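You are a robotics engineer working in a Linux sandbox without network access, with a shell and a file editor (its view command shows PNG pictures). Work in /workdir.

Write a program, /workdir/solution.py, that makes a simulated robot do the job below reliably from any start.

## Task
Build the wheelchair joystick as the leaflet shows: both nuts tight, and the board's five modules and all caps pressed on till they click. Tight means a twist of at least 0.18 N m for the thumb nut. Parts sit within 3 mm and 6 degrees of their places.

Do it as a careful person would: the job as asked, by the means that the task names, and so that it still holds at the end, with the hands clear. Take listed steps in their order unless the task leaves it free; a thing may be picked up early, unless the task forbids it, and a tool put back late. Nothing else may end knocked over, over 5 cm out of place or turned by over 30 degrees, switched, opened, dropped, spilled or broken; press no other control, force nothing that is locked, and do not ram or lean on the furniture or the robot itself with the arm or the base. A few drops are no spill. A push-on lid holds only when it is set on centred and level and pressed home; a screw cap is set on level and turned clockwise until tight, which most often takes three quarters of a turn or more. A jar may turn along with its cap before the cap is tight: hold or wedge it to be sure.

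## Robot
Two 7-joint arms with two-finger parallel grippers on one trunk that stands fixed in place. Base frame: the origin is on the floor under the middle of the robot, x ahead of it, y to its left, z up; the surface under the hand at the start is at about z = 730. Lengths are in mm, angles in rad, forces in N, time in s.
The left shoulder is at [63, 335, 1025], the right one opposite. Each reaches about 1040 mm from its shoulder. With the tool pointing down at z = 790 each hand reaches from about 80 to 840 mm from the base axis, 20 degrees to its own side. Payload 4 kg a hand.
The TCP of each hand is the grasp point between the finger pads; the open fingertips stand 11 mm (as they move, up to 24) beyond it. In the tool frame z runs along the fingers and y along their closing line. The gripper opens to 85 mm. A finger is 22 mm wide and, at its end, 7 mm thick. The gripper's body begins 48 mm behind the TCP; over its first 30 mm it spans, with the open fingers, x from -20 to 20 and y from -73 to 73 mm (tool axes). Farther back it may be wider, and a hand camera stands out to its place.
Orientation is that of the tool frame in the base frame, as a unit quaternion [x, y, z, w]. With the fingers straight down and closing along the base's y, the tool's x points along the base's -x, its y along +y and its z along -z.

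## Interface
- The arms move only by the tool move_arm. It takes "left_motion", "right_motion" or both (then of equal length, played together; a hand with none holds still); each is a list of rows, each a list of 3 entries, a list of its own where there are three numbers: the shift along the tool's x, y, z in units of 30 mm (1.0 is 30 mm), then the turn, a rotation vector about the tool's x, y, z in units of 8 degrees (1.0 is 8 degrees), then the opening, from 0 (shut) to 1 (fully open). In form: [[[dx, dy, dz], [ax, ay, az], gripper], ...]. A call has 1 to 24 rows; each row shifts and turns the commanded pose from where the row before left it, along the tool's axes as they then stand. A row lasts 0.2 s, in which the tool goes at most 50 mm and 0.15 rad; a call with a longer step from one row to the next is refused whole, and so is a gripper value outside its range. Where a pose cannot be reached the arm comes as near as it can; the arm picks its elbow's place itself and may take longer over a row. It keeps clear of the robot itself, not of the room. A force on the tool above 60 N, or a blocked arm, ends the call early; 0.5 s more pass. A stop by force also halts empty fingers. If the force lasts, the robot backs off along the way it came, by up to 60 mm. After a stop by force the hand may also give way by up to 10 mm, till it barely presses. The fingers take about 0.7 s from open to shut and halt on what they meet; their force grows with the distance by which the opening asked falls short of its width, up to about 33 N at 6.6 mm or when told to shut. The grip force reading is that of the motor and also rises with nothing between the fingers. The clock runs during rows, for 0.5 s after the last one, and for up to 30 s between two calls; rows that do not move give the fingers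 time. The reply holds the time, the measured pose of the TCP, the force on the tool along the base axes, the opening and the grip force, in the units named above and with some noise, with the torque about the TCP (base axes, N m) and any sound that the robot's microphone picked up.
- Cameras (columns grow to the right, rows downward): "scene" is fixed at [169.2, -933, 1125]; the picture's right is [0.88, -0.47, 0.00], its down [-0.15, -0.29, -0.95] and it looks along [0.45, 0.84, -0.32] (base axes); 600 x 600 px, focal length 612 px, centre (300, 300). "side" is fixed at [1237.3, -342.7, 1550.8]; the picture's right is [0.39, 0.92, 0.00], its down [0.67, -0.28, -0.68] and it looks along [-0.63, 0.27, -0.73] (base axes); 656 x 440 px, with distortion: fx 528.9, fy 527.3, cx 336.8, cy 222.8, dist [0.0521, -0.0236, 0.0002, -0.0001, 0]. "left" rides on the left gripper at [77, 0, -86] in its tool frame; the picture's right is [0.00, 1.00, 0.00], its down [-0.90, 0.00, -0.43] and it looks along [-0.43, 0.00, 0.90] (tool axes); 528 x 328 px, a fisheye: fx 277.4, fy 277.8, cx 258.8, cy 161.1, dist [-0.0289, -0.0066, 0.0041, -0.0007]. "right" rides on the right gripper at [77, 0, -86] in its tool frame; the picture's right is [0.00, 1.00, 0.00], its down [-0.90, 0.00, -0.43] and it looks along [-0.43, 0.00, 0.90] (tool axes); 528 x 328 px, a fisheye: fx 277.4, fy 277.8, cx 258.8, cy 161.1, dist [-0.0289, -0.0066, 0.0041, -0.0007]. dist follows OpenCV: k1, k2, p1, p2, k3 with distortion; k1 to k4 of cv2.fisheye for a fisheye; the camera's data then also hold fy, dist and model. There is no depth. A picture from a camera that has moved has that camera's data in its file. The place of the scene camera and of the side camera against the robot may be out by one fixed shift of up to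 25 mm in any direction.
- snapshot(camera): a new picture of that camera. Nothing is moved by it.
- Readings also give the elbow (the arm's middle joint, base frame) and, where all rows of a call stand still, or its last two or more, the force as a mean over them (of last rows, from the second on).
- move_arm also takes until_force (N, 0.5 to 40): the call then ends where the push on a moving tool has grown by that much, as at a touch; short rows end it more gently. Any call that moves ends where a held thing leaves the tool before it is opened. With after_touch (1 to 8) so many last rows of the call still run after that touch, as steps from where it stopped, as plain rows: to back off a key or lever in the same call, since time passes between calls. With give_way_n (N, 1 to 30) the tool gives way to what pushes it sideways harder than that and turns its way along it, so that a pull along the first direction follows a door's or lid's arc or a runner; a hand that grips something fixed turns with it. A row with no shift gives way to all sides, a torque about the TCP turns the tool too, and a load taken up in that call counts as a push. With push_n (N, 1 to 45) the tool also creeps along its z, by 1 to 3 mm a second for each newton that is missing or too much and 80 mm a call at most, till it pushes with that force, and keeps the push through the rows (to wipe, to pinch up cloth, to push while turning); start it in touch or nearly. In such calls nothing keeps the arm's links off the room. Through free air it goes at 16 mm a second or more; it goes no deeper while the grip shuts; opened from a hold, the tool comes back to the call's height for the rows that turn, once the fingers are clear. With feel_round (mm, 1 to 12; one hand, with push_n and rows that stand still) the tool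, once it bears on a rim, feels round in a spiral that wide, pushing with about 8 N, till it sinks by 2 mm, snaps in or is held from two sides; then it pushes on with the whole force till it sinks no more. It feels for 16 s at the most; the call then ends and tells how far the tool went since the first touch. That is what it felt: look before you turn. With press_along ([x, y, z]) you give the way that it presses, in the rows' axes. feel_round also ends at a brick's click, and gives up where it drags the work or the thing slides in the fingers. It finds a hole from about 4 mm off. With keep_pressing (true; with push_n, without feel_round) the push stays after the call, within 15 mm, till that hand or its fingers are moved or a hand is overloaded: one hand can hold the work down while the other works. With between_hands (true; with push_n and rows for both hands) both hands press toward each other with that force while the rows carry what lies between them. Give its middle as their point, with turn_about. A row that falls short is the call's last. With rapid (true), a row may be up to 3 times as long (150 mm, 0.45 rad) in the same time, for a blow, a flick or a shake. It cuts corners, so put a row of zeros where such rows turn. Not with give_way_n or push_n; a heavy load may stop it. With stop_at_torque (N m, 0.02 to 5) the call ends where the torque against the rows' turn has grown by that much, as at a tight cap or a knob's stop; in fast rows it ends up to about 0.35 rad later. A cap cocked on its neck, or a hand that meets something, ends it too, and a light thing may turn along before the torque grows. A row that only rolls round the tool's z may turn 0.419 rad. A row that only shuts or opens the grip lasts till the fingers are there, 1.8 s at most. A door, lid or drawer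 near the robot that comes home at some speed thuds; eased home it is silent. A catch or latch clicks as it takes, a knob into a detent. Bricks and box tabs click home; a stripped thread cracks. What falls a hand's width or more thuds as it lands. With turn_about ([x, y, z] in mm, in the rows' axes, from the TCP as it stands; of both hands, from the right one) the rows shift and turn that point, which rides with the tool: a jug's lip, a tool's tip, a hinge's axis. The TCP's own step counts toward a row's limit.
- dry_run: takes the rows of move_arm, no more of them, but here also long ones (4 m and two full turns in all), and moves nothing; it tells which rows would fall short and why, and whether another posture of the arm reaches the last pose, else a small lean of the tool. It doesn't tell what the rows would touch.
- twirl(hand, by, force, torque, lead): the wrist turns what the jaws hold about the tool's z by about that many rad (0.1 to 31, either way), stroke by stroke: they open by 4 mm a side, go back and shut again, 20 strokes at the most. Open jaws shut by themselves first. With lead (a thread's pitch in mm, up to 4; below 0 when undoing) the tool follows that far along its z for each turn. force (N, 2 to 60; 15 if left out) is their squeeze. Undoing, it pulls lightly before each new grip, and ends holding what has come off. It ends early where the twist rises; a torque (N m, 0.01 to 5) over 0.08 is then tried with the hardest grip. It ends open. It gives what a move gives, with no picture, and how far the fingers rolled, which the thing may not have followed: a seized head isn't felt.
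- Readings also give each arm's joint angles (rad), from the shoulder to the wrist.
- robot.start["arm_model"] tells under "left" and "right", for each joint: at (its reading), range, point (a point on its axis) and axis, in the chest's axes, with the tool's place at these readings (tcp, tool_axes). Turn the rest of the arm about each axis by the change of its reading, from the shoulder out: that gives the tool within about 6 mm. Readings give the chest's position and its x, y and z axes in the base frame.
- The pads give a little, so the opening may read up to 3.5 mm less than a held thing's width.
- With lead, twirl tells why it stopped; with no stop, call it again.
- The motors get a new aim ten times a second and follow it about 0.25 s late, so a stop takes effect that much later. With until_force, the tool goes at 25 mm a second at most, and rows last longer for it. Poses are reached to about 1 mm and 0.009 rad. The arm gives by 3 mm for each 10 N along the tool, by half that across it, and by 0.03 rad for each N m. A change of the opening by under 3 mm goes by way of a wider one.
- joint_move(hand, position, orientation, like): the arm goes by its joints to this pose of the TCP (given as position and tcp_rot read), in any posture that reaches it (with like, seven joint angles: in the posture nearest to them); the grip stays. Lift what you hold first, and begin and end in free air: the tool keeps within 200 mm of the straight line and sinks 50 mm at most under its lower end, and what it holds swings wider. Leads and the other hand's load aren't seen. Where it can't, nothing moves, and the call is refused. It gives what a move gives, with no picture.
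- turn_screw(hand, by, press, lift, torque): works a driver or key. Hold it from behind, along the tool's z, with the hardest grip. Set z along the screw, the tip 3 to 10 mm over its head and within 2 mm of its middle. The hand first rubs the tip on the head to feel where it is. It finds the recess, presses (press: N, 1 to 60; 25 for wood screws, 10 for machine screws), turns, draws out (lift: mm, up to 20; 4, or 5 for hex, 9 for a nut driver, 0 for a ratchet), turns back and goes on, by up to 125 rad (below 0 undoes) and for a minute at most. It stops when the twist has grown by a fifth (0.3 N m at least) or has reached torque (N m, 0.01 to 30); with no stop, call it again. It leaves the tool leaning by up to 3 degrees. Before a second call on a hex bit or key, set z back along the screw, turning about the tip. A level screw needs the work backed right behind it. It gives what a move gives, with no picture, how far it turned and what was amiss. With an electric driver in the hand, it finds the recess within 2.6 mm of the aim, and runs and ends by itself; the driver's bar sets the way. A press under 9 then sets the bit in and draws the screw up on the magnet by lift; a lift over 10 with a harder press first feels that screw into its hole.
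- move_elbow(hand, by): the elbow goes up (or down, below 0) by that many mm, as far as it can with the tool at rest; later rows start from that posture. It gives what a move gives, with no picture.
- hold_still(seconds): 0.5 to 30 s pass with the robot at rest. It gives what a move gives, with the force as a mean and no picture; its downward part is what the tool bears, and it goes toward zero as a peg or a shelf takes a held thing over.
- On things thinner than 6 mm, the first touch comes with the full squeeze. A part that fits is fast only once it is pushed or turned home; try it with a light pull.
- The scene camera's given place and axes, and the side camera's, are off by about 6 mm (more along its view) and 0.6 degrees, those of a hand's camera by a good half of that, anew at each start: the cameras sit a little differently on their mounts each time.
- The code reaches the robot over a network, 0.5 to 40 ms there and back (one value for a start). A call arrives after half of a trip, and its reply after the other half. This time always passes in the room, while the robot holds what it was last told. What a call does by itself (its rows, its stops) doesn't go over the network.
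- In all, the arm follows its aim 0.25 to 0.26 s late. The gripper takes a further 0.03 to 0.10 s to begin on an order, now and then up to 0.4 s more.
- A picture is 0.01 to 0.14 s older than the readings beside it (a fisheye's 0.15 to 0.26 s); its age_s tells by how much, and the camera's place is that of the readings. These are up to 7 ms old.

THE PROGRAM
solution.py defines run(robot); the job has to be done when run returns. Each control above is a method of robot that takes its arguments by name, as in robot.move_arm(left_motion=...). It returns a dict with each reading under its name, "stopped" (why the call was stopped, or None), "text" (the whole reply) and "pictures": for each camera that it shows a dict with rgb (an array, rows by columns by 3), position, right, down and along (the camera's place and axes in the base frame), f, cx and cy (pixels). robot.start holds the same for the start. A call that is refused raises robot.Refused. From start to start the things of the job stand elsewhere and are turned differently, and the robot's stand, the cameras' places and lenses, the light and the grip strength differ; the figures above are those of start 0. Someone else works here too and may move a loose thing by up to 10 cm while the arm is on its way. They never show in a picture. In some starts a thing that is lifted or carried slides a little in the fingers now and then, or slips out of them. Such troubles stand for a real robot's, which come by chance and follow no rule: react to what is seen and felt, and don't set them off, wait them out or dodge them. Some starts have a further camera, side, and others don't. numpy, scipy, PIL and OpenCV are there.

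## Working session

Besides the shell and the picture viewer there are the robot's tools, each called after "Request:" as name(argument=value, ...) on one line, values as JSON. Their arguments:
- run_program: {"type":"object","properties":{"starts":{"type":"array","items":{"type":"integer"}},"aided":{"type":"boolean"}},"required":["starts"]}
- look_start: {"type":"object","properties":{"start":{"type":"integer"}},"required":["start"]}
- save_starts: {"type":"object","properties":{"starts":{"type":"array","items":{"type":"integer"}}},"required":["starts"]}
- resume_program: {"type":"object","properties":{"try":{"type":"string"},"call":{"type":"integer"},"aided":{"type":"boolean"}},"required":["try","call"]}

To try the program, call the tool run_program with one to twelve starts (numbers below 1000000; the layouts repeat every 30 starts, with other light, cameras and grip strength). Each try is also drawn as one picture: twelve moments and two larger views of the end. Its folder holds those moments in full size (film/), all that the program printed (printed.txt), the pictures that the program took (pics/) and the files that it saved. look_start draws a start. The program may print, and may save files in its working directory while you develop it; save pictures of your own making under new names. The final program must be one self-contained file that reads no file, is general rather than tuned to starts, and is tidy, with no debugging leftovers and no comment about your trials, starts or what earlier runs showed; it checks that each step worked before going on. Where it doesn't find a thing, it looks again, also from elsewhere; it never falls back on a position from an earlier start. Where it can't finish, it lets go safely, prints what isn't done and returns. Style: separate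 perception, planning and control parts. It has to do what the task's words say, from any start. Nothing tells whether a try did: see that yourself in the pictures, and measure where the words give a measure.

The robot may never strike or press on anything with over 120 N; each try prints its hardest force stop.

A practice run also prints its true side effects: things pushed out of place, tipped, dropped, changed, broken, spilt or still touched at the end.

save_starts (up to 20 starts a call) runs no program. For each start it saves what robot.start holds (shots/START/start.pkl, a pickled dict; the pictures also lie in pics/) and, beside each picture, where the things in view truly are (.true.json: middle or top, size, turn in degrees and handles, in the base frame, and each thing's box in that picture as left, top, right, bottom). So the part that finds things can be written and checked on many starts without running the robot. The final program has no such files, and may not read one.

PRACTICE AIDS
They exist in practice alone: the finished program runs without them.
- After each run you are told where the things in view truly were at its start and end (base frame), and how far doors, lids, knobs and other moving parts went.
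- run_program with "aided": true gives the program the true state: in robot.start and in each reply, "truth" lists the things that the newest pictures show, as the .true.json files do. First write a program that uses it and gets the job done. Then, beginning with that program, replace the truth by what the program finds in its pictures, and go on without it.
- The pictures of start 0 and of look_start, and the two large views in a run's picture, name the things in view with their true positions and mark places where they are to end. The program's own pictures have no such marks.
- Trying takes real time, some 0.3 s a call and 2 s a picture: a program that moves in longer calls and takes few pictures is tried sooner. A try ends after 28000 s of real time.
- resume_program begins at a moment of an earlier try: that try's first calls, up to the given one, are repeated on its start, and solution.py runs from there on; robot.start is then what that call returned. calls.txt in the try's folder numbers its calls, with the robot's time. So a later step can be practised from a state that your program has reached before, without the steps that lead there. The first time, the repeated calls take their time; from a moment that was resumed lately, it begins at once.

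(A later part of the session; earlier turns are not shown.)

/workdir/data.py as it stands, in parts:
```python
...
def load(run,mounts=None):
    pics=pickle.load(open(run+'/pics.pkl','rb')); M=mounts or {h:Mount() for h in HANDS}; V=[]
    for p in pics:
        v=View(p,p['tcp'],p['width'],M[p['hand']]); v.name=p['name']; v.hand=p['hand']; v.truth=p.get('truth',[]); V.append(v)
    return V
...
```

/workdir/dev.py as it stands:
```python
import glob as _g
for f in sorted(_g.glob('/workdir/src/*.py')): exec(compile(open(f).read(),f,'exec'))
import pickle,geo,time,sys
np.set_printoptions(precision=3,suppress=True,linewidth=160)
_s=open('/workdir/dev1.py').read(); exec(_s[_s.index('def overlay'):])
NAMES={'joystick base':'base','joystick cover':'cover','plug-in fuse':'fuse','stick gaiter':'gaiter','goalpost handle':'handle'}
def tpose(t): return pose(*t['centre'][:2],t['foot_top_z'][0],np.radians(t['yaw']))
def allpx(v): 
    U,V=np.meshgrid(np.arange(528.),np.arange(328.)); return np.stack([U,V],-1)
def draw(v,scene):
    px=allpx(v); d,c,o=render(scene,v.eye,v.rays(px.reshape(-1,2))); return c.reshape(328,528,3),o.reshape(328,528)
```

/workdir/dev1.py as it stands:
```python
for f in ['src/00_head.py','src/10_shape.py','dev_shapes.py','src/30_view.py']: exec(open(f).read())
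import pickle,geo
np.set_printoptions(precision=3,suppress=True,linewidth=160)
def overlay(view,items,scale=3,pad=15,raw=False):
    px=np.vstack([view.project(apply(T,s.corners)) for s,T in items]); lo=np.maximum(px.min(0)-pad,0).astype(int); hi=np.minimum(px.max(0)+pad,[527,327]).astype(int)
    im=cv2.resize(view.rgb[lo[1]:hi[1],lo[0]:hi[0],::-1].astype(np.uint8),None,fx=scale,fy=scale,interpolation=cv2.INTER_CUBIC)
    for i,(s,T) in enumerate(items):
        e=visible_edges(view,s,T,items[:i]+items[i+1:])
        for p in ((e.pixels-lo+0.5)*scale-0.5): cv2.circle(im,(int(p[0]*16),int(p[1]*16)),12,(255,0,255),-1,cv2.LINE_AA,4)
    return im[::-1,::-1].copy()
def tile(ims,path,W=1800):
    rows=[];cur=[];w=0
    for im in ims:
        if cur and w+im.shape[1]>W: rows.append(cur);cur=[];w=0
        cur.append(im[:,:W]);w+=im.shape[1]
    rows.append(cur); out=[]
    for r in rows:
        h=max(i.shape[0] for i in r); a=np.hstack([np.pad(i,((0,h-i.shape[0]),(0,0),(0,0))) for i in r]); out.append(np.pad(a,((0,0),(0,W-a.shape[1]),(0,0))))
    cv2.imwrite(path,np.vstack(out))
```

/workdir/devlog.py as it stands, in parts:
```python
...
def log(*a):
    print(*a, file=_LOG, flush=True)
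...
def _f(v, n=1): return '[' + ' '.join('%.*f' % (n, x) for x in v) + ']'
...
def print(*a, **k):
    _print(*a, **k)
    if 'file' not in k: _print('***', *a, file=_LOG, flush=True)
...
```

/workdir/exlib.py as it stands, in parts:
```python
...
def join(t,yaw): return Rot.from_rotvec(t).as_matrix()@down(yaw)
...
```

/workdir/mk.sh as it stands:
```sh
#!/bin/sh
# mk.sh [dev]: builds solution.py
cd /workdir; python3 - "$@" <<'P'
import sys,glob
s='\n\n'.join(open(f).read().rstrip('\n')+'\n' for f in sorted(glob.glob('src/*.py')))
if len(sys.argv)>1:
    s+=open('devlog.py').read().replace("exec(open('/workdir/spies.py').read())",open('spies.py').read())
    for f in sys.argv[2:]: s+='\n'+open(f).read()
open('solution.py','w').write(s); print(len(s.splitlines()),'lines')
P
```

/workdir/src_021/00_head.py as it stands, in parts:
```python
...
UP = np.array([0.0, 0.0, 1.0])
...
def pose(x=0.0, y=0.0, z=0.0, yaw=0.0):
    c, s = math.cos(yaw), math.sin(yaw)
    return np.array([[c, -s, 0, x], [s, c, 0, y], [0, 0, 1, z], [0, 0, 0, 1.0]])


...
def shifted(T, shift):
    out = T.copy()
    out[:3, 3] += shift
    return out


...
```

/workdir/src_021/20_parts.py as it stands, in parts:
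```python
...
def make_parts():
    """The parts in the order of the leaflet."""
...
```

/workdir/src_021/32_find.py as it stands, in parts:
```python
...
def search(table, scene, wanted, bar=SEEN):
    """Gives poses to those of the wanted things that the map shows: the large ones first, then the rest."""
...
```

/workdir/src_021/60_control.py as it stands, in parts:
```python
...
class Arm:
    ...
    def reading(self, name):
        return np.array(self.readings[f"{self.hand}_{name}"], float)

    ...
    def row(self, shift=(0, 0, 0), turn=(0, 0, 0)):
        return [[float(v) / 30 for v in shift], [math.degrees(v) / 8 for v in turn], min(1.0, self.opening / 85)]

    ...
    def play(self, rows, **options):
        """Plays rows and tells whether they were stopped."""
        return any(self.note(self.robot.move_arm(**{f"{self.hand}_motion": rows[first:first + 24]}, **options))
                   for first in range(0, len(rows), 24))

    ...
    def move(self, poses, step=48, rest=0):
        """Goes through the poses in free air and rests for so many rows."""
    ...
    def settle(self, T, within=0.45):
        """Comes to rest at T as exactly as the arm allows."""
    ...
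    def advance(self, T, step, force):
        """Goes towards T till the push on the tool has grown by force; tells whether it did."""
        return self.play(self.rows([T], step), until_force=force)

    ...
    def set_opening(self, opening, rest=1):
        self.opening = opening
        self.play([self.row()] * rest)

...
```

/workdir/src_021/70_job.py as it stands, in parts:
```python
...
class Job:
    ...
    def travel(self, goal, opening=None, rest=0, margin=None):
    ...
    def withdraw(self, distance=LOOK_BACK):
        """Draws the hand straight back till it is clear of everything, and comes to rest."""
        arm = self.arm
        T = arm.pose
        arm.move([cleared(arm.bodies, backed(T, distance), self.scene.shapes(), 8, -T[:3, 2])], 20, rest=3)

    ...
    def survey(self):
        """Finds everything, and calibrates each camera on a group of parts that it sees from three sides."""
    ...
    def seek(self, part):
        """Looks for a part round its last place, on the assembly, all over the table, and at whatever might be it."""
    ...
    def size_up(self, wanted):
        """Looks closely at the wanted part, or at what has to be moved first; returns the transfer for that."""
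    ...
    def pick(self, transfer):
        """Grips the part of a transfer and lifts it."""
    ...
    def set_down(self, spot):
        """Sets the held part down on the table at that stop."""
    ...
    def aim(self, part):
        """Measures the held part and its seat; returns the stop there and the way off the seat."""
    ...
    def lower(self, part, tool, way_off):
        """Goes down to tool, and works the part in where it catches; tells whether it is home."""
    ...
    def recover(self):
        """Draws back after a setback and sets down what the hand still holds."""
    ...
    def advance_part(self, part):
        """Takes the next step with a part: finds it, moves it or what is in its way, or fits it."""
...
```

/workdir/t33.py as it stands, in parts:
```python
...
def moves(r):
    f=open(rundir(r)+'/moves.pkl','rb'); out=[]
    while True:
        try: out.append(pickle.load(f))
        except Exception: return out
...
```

```bash
cd /workdir && sed -n '/#337 t743/,$p' runs/021_start95/log.txt | cut -c1-200 | head -12; echo; sed -n '/#307 t676/,$p' runs/021_start100/log.txt | cut -c1-200 | head -22; echo; for r in runs/021_* runs/019_* runs/018_*; do echo -n "$r: "; awk '/measure_seat .* thumb nut/{f=1; printf "| "} /screw_down/{f=0} f&&/lower/{ match($0,/ e\[[^]]*\]/); s=substr($0,RSTART+3,RLENGTH-4); n=split($4,a,"."); if ($0 ~ /STOP|feel_in/) printf "%s(%s) ", (a[n]=="advance"?a[n-1]:a[n]), s }' $r/log.txt; echo; done | cut -c1-260; python3 rv.py 021_95:60 021_100:54,55,57
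```

```text
#337 t743 l fit.screw_down.settle.move r3  p[542.3 143.9 812.8] e[5.0 4.1 6.5] y2.11 w42.0 F[13.4 12.1 28.4] Tz0.00  
#338 t744 l fit.screw_down.settle.move r3  p[529.0 134.7 799.1] e[-8.3 -5.1 -7.2] y2.10 w52.6 F[10.4 8.7 21.9] Tz-0.06  
*** Setback: the left arm fell short.
#339 t746 l recover.set_opening r1  p[529.2 134.8 799.4] e[-8.1 -5.0 -6.9] y2.10 w61.1 F[-0.1 0.0 0.5] Tz-0.02  
#340 t747 l recover.withdraw.move r5  p[522.6 132.3 816.0] y2.10 w61.1 F[0.1 -0.2 0.4] Tz-0.01  
*** Traceback (most recent call last):
  File "solution.py", line 2398, in run
    try: _run(_Robot(robot))
         ~~~~^^^^^^^^^^^^^^^
  File "solution.py", line 2310, in run
    job.build()
    ~~~~~~~~~^^

#307 t676 l fit.seat.travel.move r7  p[594.0 -11.9 841.8] e[-0.1 0.6 0.4] y0.79 w25.3 F[0.3 0.4 -0.1] Tz0.00  
#308 t678 l fit.seat.advance r3 until_force=4 p[593.7 -11.9 827.6] e[-0.4 0.6 0.2] y0.79 w25.3 F[-0.2 0.7 0.2] Tz0.00  
#309 t679 l fit.seat.settle.move r3  p[593.9 -12.9 827.3] e[-0.2 -0.4 -0.1] y0.79 w25.3 F[-0.3 0.3 -0.3] Tz0.03  
#310 t680 l fit.seat.settle.move r3  p[593.9 -13.0 827.2] e[-0.2 -0.5 -0.2] y0.79 w25.3 F[-0.2 -0.1 -0.1] Tz-0.01  
#311 t682 l fit.seat.lower.advance r5 until_force=2.5 p[594.1 -12.0 815.9] e[0.0 0.5 -0.0] y0.79 w25.3 F[0.1 -0.7 0.2] Tz0.02  
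#312 t683 l fit.seat.lower.advance r8 until_force=2 p[594.1 -12.1 811.1] e[0.0 0.4 4.2] y0.79 w25.3 F[-0.4 0.7 -0.5] Tz0.01 STOP stopped in row 7 (left hand): the force on the tool changed by as much 
#313 t684 l fit.screw_down.let_go.set_opening r2  p[594.1 -12.2 811.2] e[0.0 0.3 4.3] y0.79 w33.4 F[0.2 -0.2 -0.0] Tz0.00  
   > plan_stroke 1.90 cpu 0.3
#314 t689 l fit.screw_down.travel.move r17  p[593.8 -12.6 806.5] e[-0.3 -0.1 0.6] y2.52 w33.4 F[-0.1 0.0 -0.1] Tz0.00  
#315 t691 l fit.screw_down.stroke.turn r6 stop_at_torque=0.1 p[595.0 -11.7 806.2] e[0.9 0.8 0.3] y0.62 w25.2 F[0.2 0.3 0.8] Tz-0.01  
#316 t694 l fit.screw_down.stroke.turn r6  p[594.6 -12.7 806.7] e[0.5 -0.2 0.8] y2.52 w33.4 F[-0.1 -0.5 0.2] Tz-0.05  
#317 t697 l fit.screw_down.stroke.turn r6 stop_at_torque=0.1 p[593.9 -11.7 806.5] e[-0.2 0.8 0.6] y0.62 w7.5 F[-2.9 1.2 0.5] Tz0.07  
*** Setback: the nut is no longer between the fingers.
#318 t698 l recover.set_opening r1  p[594.7 -12.1 805.7] e[0.6 0.4 -0.2] y0.62 w15.1 F[-0.3 -0.2 -0.2] Tz-0.01  
#319 t699 l recover.withdraw.move r5  p[594.3 -12.4 836.1] e[-0.6 -0.3 0.4] y0.62 w15.1 F[-0.1 0.2 0.2] Tz0.03  
*** Traceback (most recent call last):
  File "solution.py", line 2398, in run
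    try: _run(_Robot(robot))
         ~~~~^^^^^^^^^^^^^^^
  File "solution.py", line 2310, in run
    job.build()
    ~~~~~~~~~^^

runs/021_start100: | lower(-0.3 -0.3 4.9) | lower(0.0 -0.3 8.9) push(0.4 -0.1 11.0) feel_in(-6.2 -2.5 0.9) | lower(0.0 0.4 4.2) 
runs/021_start102: | lower(0.8 0.1 0.5) push(-0.2 -0.2 10.2) feel_in(-1.2 -1.4 5.4) | lower(0.1 1.2 1.5) push(-0.5 -2.2 6.4) 
runs/021_start104: | lower(-0.7 -0.2 5.5) | lower(0.1 -0.1 8.1) push(0.0 -0.2 5.7) 
runs/021_start114: | lower(0.2 -0.3 9.1) push(-0.1 -0.1 10.0) feel_in(-0.9 0.2 5.7) | lower(-0.0 0.1 8.9) push(-0.1 -0.1 9.7) feel_in(-2.2 -7.6 4.3) 
runs/021_start115: | lower(-0.3 0.4 5.0) | lower(-0.2 0.3 8.9) push(-0.3 0.0 5.8) 
runs/021_start116: | lower(-0.1 -0.2 8.7) push(-0.5 -0.1 5.9) | lower(-0.8 0.5 4.8) 
runs/021_start118: | lower(0.5 0.2 0.4) push(-0.3 0.1 10.2) feel_in(-5.2 -1.3 4.6) | lower(-1.2 -0.1 0.7) push(1.4 0.6 11.0) feel_in(-1.8 -2.3 4.9) 
runs/021_start119: | lower(-0.4 0.9 5.0) | lower(1.0 -0.5 1.4) push(-0.6 0.0 11.2) feel_in(-7.2 -2.0 5.7) 
runs/021_start161: | lower(-0.2 0.1 9.2) push(0.1 0.0 10.2) feel_in(-2.0 -4.4 5.6) | lower(-0.7 -0.0 4.8) 
runs/021_start91: | lower(0.2 -0.7 9.0) push(-0.3 0.2 9.6) feel_in(-1.1 1.4 4.6) | lower(-0.0 0.2 1.0) push(-0.3 0.0 10.7) feel_in(-5.6 1.5 4.4) 
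runs/021_start95: | lower(-0.5 -0.4 8.8) push(0.0 0.1 9.8) feel_in(-0.4 0.2 5.4) | lower(0.6 0.1 9.2) push(-0.2 -0.1 10.1) feel_in(-0.3 0.7 4.4) 
runs/021_start98: | lower(0.7 -0.1 4.9) | lower(-0.2 0.3 9.5) push(-0.1 0.1 10.3) feel_in(-1.1 -0.1 5.4) 
runs/019_start60: | <genexpr>(-0.0 0.4 9.5) <genexpr>(-0.1 -0.3 10.2) <genexpr>(0.3 -0.8 5.4) | <genexpr>(0.5 0.1 4.8) 
runs/019_start62: 
runs/019_start64: | <genexpr>(-0.5 -0.1 0.4) <genexpr>(0.2 0.8 9.3) <genexpr>(-8.7 7.1 4.3) | <genexpr>(-0.2 0.1 9.7) <genexpr>(0.0 0.0 10.7) <genexpr>(-1.0 -0.4 5.6) 
runs/019_start66: | <genexpr>(0.3 0.6 8.6) <genexpr>(0.1 -0.3 5.9) | <genexpr>(0.4 -0.8 4.9) 
runs/019_start69: | <genexpr>(0.4 -0.3 8.7) <genexpr>(0.0 0.1 9.8) <genexpr>(-4.2 0.0 5.5) | <genexpr>(-0.0 -0.8 5.2) 
runs/019_start73: | <genexpr>(-0.3 0.6 0.5) <genexpr>(0.0 -0.2 10.4) <genexpr>(-1.0 0.3 4.0) | <genexpr>(-0.4 0.7 5.0) 
runs/019_start75: | <genexpr>(0.1 0.1 9.8) <genexpr>(-0.3 -0.2 10.6) <genexpr>(-1.0 -0.8 5.7) | <genexpr>(0.1 -0.1 9.1) <genexpr>(-0.3 0.1 9.4) <genexpr>(-5.0 -10.9 3.0) 
runs/019_start76: | <genexpr>(0.1 0.2 8.7) <genexpr>(-0.8 0.5 5.8) | <genexpr>(-1.0 -0.1 4.8) 
runs/019_start79: | <genexpr>(-0.2 1.0 9.2) <genexpr>(-0.4 0.3 9.8) <genexpr>(-4.9 -5.9 3.5) | <genexpr>(-0.2 -1.2 5.0) 
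runs/019_start80: | <genexpr>(-0.8 -0.6 4.5) | <genexpr>(-0.4 -0.2 8.7) <genexpr>(0.0 -0.3 5.9) 
runs/019_start83: | <genexpr>(-0.1 -0.0 0.6) <genexpr>(0.4 1.1 9.8) <genexpr>(-1.2 -3.3 4.3) | <genexpr>(-1.6 1.2 4.7) 
runs/019_start87: 
runs/018_start60: 
runs/018_start62: | <genexpr>(0.0 0.2 4.7) | <genexpr>(-0.9 -0.5 4.9) 
runs/018_start63: | <genexpr>(0.0 0.3 8.7) <genexpr>(-0.5 0.5 5.9) | <genexpr>(-0.1 0.2 10.6) <genexpr>(-0.5 0.4 6.2) 
runs/018_start67: | <genexpr>(0.2 -0.3 0.2) <genexpr>(0.3 -0.8 6.1) | <genexpr>(0.2 0.0 9.3) <genexpr>(0.1 -0.3 9.9) <genexpr>(-0.1 -0.8 5.4) 
runs/018_start77: | <genexpr>(-0.9 -0.1 5.0) | <genexpr>(-0.6 0.9 1.0) <genexpr>(-0.1 -0.2 10.7) <genexpr>(-8.5 -0.7 4.7) 
runs/018_start78: | <genexpr>(-0.2 0.4 8.8) <genexpr>(-0.1 0.1 5.8) | <genexpr>(-0.2 -0.4 0.8) <genexpr>(-0.2 -0.1 10.5) <genexpr>(-1.3 0.0 5.3) 
runs/018_start81: | <genexpr>(0.9 -0.8 8.0) <genexpr>(-0.1 -0.5 5.9) | <genexpr>(-0.1 -0.0 9.4) <genexpr>(-0.1 0.0 10.5) <genexpr>(-9.3 -1.1 4.6) 
runs/018_start82: | <genexpr>(0.3 -0.8 4.9) | <genexpr>(0.4 -0.2 8.9) <genexpr>(-0.2 -0.1 9.6) <genexpr>(-0.8 0.8 4.6) 
```

View /workdir/tmp/a.png

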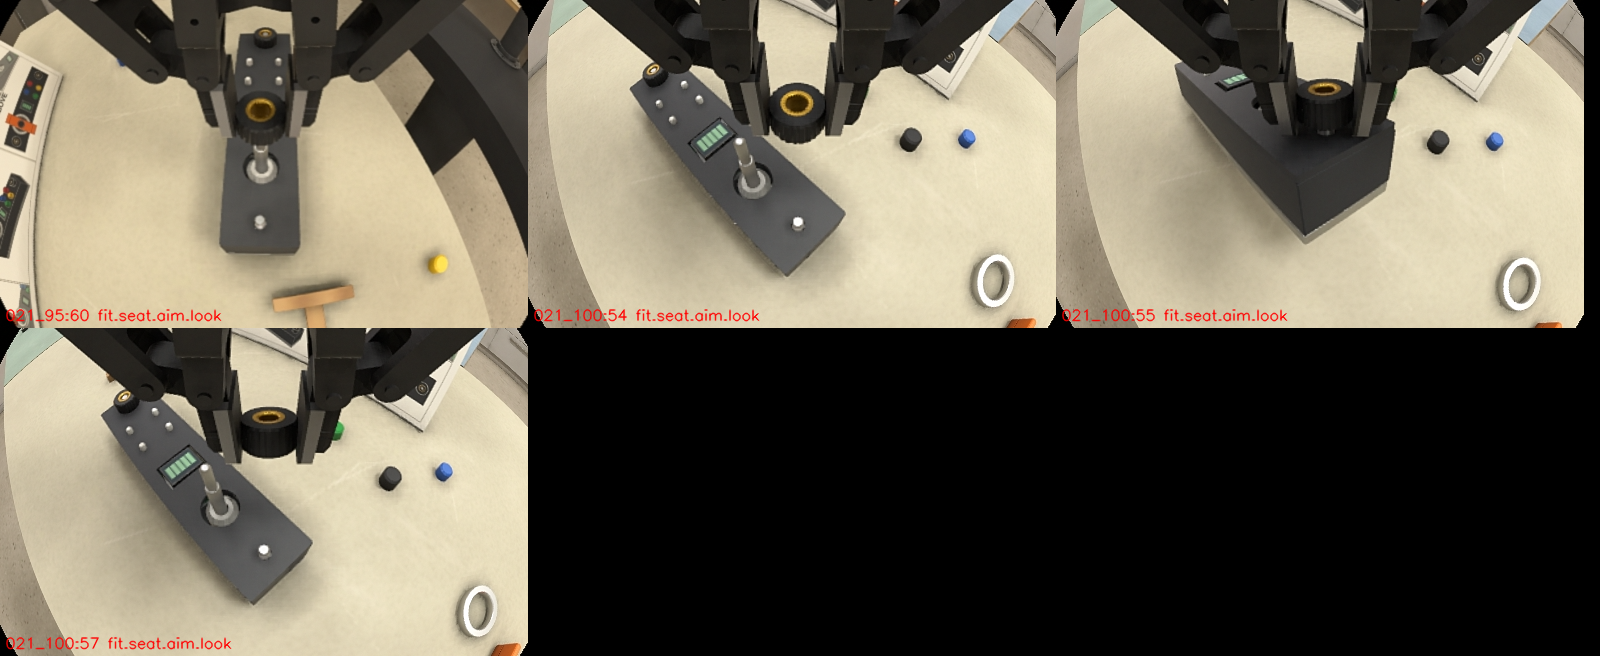

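```bash
cd /workdir && export OMP_NUM_THREADS=1 OPENBLAS_NUM_THREADS=1 && cat > t56.py <<'E'
import re,sys,glob,collections,pickle
import numpy as np
st=collections.defaultdict(lambda: collections.Counter()); det=collections.defaultdict(list)
for r in sorted(sum([glob.glob('runs/%s_*'%a) for a in sys.argv[1:]],[])):
    part=None; seq=[]
    for l in open(r+'/log.txt'):
        m=re.search(r'measure_seat (.*?) off',l)
        if m or l.startswith('***'):
            if part: st[part][' '.join(seq)]+=1
            part=m[1] if m else None; seq=[]
            if part: part=re.sub(r'^(first|second) ','',part); part=re.sub(r'^(blue|red|green|yellow) ','key ',part)
        elif part and '.lower.' in l:
            k='feel' if 'feel_in' in l else 'wig' if 'wiggle' in l else 'p'+re.search(r'until_force=(\S+)',l)[1] if '.push' in l else None
            if k: seq.append(k)
            if k=='feel': det[part].append(re.search(r' e\[([^]]*)\]',l)[1] if ' e[' in l else '?')
            if k and 'snap' in l: seq.append('!')
for p,c in st.items(): print('%-14s'%p,dict(c.most_common()), det[p] if p!='thumb nut' else '')
E
python3 t56.py 021 019; python3 - <<'E'
import pickle
for r in ('021_start95','021_start100','021_start114'):
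    f=open('/workdir/runs/%s/moves.pkl'%r,'rb')
    while True:
        try: m=pickle.load(f)
        except Exception: break
        if 'feel_in' in m['where'] and m['rep']['t']>500: print(r,[l[:400] for l in m['rep']['text'].splitlines() if not l.startswith(('left_','right_','chest','t:'))])
E
```

```text
stick unit     {'': 19, 'p5': 4, 'p5 wig feel': 1} ['1.5 4.8 8.1']
centring cone  {'': 24} []
circuit board  {'': 21, 'p5': 3} []
buzzer         {'p12 !': 12, '': 10} []
fuse           {'': 15, 'p12 !': 7} []
radio module   {'': 17, 'p12 !': 5} []
display        {'': 11, 'p12 !': 11} []
relay          {'': 13, 'p12 !': 9} []
cover          {'': 15, 'p5': 4, 'p5 wig': 2, 'p5 wig feel': 1} ['-2.2 -3.2 5.5']
thumb nut      {'p5 feel': 22, '': 16, 'p5': 7} 
key cap        {'p12 !': 78, 'p12 p16 !': 2} []
gaiter         {'': 17, 'p5 feel': 2, 'p5 p5': 1, 'p5': 1} ['1.1 -5.0 8.4', '?']
gaiter ring    {'': 19} []
handle         {'': 18, 'p5 wig p5 wig p5 wig p5 wig p5 wig': 2, 'p5': 1} []
handle cap     {'p12 !': 19} []
021_start95 ["right joints allow a turn about the tool's z of: [3.316, -4.712]", 'the right tool went since the first touch: [-0.3, -0.1, -4.1]', 'stopped in row 2 (right hand): it sank and bears again, or is held from two sides; the commanded pose is now the measured one']
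021_start95 ["left joints allow a turn about the tool's z of: [5.411, -2.269]", 'the left tool went since the first touch: [-0.4, 0.9, -5.3]']
021_start100 ["left joints allow a turn about the tool's z of: [1.745, -5.236]", 'the left tool went since the first touch: [-5.4, -2.9, -4.7]']
021_start114 ["right joints allow a turn about the tool's z of: [2.967, -4.712]", 'the right tool went since the first touch: [-1.9, -7.2, -1.5]']
```

```bash
cd /workdir && for r in 91 161 104 98 114; do grep -B6 -A0 "did not shut" runs/021_start$r/log.txt | grep -E "locate|still|set_opening|Setback|pick.move" | cut -c1-170; grep -A6 "did not shut" runs/021_start$r/log.txt | grep locate | cut -c1-150; echo; done; sed -n '/Fitted the gaiter ring/,/Fitted the handle\./p' runs/021_start119/log.txt | grep -E "locate|measure_seat|lower|Setback|set_opening|withdraw|plan_tr" | cut -c1-175 | awk 'NR<16 || /locate|Setback|plan_tr|measure_seat/'
```

```text
#53 t144 r pick.move r4  p[725.9 -108.2 757.2] e[-0.1 -0.8 0.9] y2.87 w38.3 F[0.0 0.1 -0.2] Tz-0.03  
   > still_there centring cone True score 0.72 off [0.4 0.3] cpu 0.3
#55 t146 r pick.set_opening r2  p[725.9 -108.1 757.1] e[-0.1 -0.7 0.8] y2.87 w25.2 F[0.2 0.0 0.2] Tz-0.03  
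*** Setback: the fingers did not shut on the centring cone.

#51 t130 l pick.move r4  p[601.0 25.4 755.4] e[-0.2 0.6 -0.9] y0.26 w37.5 F[-0.1 0.0 0.0] Tz-0.02  
   > still_there centring cone True score 0.71 off [0.1 -0.2] cpu 0.3
#53 t131 l pick.set_opening r2  p[601.0 25.4 755.5] e[-0.2 0.6 -0.8] y0.26 w25.2 F[0.3 -0.0 -0.1] Tz-0.01  
*** Setback: the fingers did not shut on the centring cone.

#53 t141 r pick.move r4  p[275.4 -172.7 757.4] e[0.1 -0.1 1.1] y2.88 w38.2 F[-0.2 -0.3 0.1] Tz0.00  
   > still_there centring cone True score 0.70 off [0.7 -0.1] cpu 0.3
#55 t143 r pick.set_opening r2  p[275.3 -172.8 756.5] e[-0.0 -0.2 0.2] y2.88 w25.0 F[0.2 -0.1 0.3] Tz0.01  
*** Setback: the fingers did not shut on the centring cone.
#488 t1019 r pick.move r4  p[401.7 -212.1 756.4] e[-0.3 -0.1 0.2] y2.63 w40.7 F[-0.2 -0.2 -0.1] Tz0.00  
   > still_there handle True score 0.43 off [8.9 8.9] cpu 0.3
#490 t1021 r pick.set_opening r2  p[401.8 -212.1 756.4] e[-0.2 -0.1 0.2] y2.63 w0.0 F[0.1 0.1 -0.1] Tz-0.04  
*** Setback: the fingers did not shut on the handle.

#488 t1039 r pick.move r4  p[416.2 -460.2 752.8] e[0.1 -0.6 0.5] y-3.14 w67.9 F[-0.1 -0.2 0.1] Tz0.03  
   > still_there gaiter ring True score 0.61 off [0.7 -0.0] cpu 0.4
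#490 t1041 r pick.set_opening r2  p[416.2 -460.2 752.9] e[0.1 -0.6 0.6] y-3.14 w52.7 F[-0.2 -0.0 0.3] Tz0.01  
*** Setback: the fingers did not shut on the gaiter ring.

#470 t1030 r pick.move r4  p[714.9 -66.4 760.4] e[-0.4 0.7 0.5] y2.87 w48.6 F[0.0 0.2 0.0] Tz-0.03  
   > still_there gaiter True score 0.98 off [-0.2 -0.1] cpu 0.4
#472 t1032 r pick.set_opening r2  p[714.9 -66.4 760.5] e[-0.4 0.7 0.6] y2.87 w33.3 F[-0.0 -0.1 0.2] Tz-0.04  
*** Setback: the fingers did not shut on the gaiter.
#480 t1049 r pick.move r4  p[715.5 -66.7 760.2] e[-0.2 -0.5 0.3] y2.88 w49.2 F[-0.1 -0.3 -0.2] Tz-0.02  
   > still_there gaiter True score 0.98 off [-0.4 -0.2] cpu 0.3
#482 t1051 r pick.set_opening r2  p[715.5 -66.6 760.2] e[-0.2 -0.4 0.3] y2.88 w33.6 F[0.0 0.1 0.1] Tz0.00  
*** Setback: the fingers did not shut on the gaiter.

   > plan_transfer handle right cost 0.0 open 40.0  cpu 0.1
   > locate handle [621.9 -247.8 730.0] yaw 162.3 lean 0.0 moved [0.4 -0.3]  cpu 0.3
   > plan_transfer handle right cost 0.0 open 40.0  cpu 0.1
#497 t1096 r pick.set_opening r2  p[621.8 -247.7 756.9] e[-0.1 0.1 0.7] y-1.88 w25.8 F[-0.2 0.1 -0.2] Tz-0.02  
   > locate base [519.5 -36.1 730.0] yaw 99.3 lean 0.0 moved [-0.4 0.1]  cpu 0.9
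   > measure_seat handle off [0.56 0.77 -0.01] [527.6 -89.9 810.6] yaw 99.3 lean 0.7 cpu 0.1
#505 t1111 r fit.seat.lower.advance r11 until_force=2.5 p[527.2 -89.2 842.5] e[-0.4 0.7 1.1] y-2.98 w25.8 F[0.4 -0.1 -0.2] Tz0.02 STOP stopped in row 11 (right hand): the forc
#506 t1112 r fit.seat.lower.push.advance r10 until_force=5 p[527.3 -89.2 842.5] e[0.1 0.0 11.1] y-2.98 w25.8 F[0.5 0.0 -0.6] Tz0.03 STOP stopped in row 4 (right hand): the for
#507 t1115 r fit.seat.lower.wiggle_in r13 push_n=8 p[527.7 -89.0 842.4] e[0.5 0.2 11.0] y-2.98 w25.8 F[-1.2 -0.8 8.4] Tz-0.02  
#509 t1118 r fit.seat.lower.advance r1 until_force=2.5 p[528.2 -90.4 842.8] e[-0.2 -0.5 1.4] y-2.98 w25.8 F[0.3 0.0 -0.5] Tz0.03 STOP stopped in row 1 (right hand): the force 
#510 t1119 r fit.seat.lower.push.advance r10 until_force=5 p[528.2 -90.3 842.8] e[0.0 0.1 11.4] y-2.98 w25.8 F[-0.5 0.4 0.8] Tz-0.03 STOP stopped in row 4 (right hand): the fo
#511 t1122 r fit.seat.lower.wiggle_in r13 push_n=8 p[529.5 -89.7 842.6] e[1.3 0.7 11.2] y-2.98 w25.8 F[-1.0 -1.6 8.1] Tz0.02  
#513 t1125 r fit.seat.lower.advance r1 until_force=2.5 p[527.0 -89.6 842.7] e[-0.2 -0.4 1.3] y-2.98 w25.8 F[0.9 -0.2 3.1] Tz-0.01  
#514 t1126 r fit.seat.lower.advance r9 until_force=2 p[526.6 -89.7 842.8] e[-0.6 -0.5 10.4] y-2.98 w25.8 F[1.9 -0.9 1.0] Tz0.01 STOP stopped in row 3 (right hand): the force o
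#515 t1128 r fit.seat.lower.push.advance r10 until_force=5 p[526.7 -89.4 842.8] e[0.1 0.3 11.4] y-2.98 w25.8 F[0.7 -0.9 0.6] Tz0.01 STOP stopped in row 5 (right hand): the for
   > locate base [519.4 -35.8 730.0] yaw 99.1 lean 0.0 moved [-0.2 0.3]  cpu 0.8
   > measure_seat handle off [0.73 0.94 -0.01] [527.1 -89.5 810.6] yaw 99.1 lean 0.9 cpu 0.1
*** Setback: the handle did not go onto its seat.
   > plan_transfer handle right cost 0.0 open 40.0  cpu 0.1
   > locate handle [430.0 -100.1 730.0] yaw 131.9 lean 0.0 moved [0.0 -0.1]  cpu 0.4
   > plan_transfer handle right cost 0.0 open 40.0  cpu 0.1
   > locate base [519.6 -35.6 730.0] yaw 99.2 lean 0.0 moved [0.2 0.1]  cpu 0.8
   > measure_seat handle off [-0.17 0.04 -0.00] [528.4 -90.1 810.6] yaw 99.2 lean 0.1 cpu 0.1
   > locate base [519.3 -35.7 730.0] yaw 99.2 lean 0.0 moved [-0.3 -0.1]  cpu 0.8
```

```bash
cd /workdir && sed -n '/the handle did not go/,+6p' runs/021_start119/log.txt | cut -c1-170; cat > t57.py <<'E'
import re,sys,glob,collections
import numpy as np
exec(open('dev.py').read())
W={p.name:[g.width for g in p.grips] for p in make_parts()}; D=collections.defaultdict(list)
for r in sorted(sum([glob.glob('runs/%s_*'%a) for a in sys.argv[1:]],[])):
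    for m in re.finditer(r'still_there (.*?) True[^\n]*\n[^\n]*set_opening[^\n]* w([\d.]+) ',open(r+'/log.txt').read()):
        w=float(m[2]); n=min(W[m[1]],key=lambda x:abs(x-w))
        if abs(w-n)<5: D[m[1],n].append(w-n)
for k,v in D.items(): v=np.array(v); print('%-28s n%3d  min %.1f  median %.1f  max %.1f'%(k,len(v),v.min(),np.median(v),v.max()))
E
python3 t57.py 021 019 018; cat > x4.py <<'E'
# nut seating experiment
def _build(self):
    self.survey(); sc = self.scene
    for name in ('stick unit', 'cover'):
        part = sc.part(name)
        while not part.fitted:
            try: self.advance_part(part)
            except Setback as e: print('Setback', e); self.recover()
    part = sc.part('first thumb nut'); rng = np.random.default_rng(int(abs(self.arm.mount.pose[0, 3]) * 1e4))
    trials = [(size, method) for size in (0, 0.8, 1.3, 1.9) for method in ('push10', 'turn2', 'turn4', 'turn8') for _ in range(2)]
    while trials:
        try:
            if not self.arm.load:
                if part.pose is None: self.seek(part)
                transfer = self.size_up(part); self.pick(transfer)
                if transfer.spot: self.set_down(transfer.spot); continue
            arm = self.arm; stop, way = self.aim(part)
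            self.travel(shifted(stop.tool, 30 * UP), rest=2, margin=12)
            for _ in range(2):
                size, method = trials.pop(0); a = rng.uniform(0, 6.28)
                tool = shifted(stop.tool, (size * math.cos(a), size * math.sin(a), 0))
                arm.move([shifted(tool, 12 * UP)], 8, rest=2); arm.settle(shifted(tool, 12 * UP))
                touched = arm.advance(shifted(tool, 4 * UP), 2.5, 2.5) or arm.advance(shifted(tool, -5 * UP), 1.2, 2)
                e0 = (arm.pose - stop.tool)[:3, 3]; e1 = e0; note = ''
                if e0[2] > 2.2:
                    if method == 'push10': arm.advance(shifted(arm.pose, -UP * (e0[2] + 9)), 1.2, 10)
                    else:
                        sign = 1 if arm.roll < 3.14 else 1
                        arm.play([arm.row(turn=(0, 0, t)) for t in (-0.14,) * 4 + (0.14,) * 4] + [arm.row()], push_n=int(method[4:]))
                    e1 = (arm.pose - stop.tool)[:3, 3]
                arm.move([shifted(arm.pose, UP * (14 - e1[2]))], 3, rest=2)
                print('TRIAL', size, method, 'touch', _f(e0), 'after', _f(e1) if e1 is not e0 else '-', 'lift F', _f(arm.reading('wrist_force')), 'w %.1f' % arm.width)
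            self.withdraw(10)
        except Setback as e:
            print('Setback', e); self.recover()
Job.build = _build
E
./mk.sh dev x4.py
```

```text
*** Setback: the handle did not go onto its seat.
#556 t1200 r recover.withdraw.move r4  p[528.2 -88.5 881.5] e[0.0 0.5 -0.5] y-2.98 w25.8 F[-0.1 0.1 0.0] Tz-0.03  
#557 t1209 r recover.set_down.travel.move r12  p[429.0 -98.3 787.0] e[-1.1 1.7 0.2] y-2.41 w25.8 F[0.2 -0.2 -0.9] Tz-0.06  
#558 t1212 r recover.set_down.advance r13 until_force=3 p[430.2 -99.7 761.8] e[0.1 0.3 13.0] y-2.41 w25.8 F[-0.6 -0.4 0.1] Tz0.01 STOP stopped in row 11 (right hand): the
#559 t1213 r recover.set_down.let_go.set_opening r2  p[430.2 -99.7 761.8] e[0.1 0.3 13.0] y-2.41 w39.5 F[-0.1 -0.1 -0.2] Tz-0.02  
#560 t1215 r recover.set_down.withdraw.move r6  p[429.8 -98.7 821.1] e[-0.5 1.0 -0.7] y-2.41 w39.5 F[-0.2 0.0 0.4] Tz0.00  
   > plan_transfer handle right cost 0.0 open 40.0  cpu 0.1
('base', 60)                 n  4  min -0.2  median -0.1  max 0.3
('stick unit', 10)           n 34  min -0.4  median 0.0  max 0.2
('centring cone', 23.6)      n 41  min -0.1  median 1.0  max 1.6
('circuit board', 29.2)      n 20  min -0.1  median 0.1  max 0.5
('buzzer', 20)               n 42  min -0.7  median -0.2  max 0.4
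('fuse', 20.8)               n 32  min -0.2  median 0.1  max 0.6
('radio module', 18)         n 39  min -0.3  median 0.0  max 0.4
('display', 32)              n 36  min -0.3  median 0.0  max 0.5
('relay', 24)                n 35  min -0.3  median 0.1  max 0.9
('cover', 60)                n 43  min -0.3  median 0.1  max 1.9
('first thumb nut', 25.3)    n 31  min -0.3  median 0.4  max 0.7
('second thumb nut', 25.3)   n 35  min -0.3  median 0.3  max 1.3
('blue cap', 17.8)           n 32  min -0.4  median 0.1  max 0.5
('red cap', 17.8)            n 30  min -0.5  median 0.0  max 0.4
('green cap', 17.8)          n 28  min -0.4  median 0.0  max 0.5
('yellow cap', 17.8)         n 27  min -0.4  median -0.1  max 0.4
('gaiter', 34.9)             n 33  min -1.6  median 0.2  max 1.0
('gaiter ring', 54)          n 27  min -1.3  median -0.4  max 0.4
('handle', 9)                n  3  min 0.7  median 1.1  max 1.1
('handle', 26)               n 34  min -0.2  median 0.0  max 0.4
('handle cap', 20)           n 33  min -0.5  median -0.3  max 0.4
('circuit board', 46)        n 23  min -0.4  median 0.0  max 0.4
2437 lines
```

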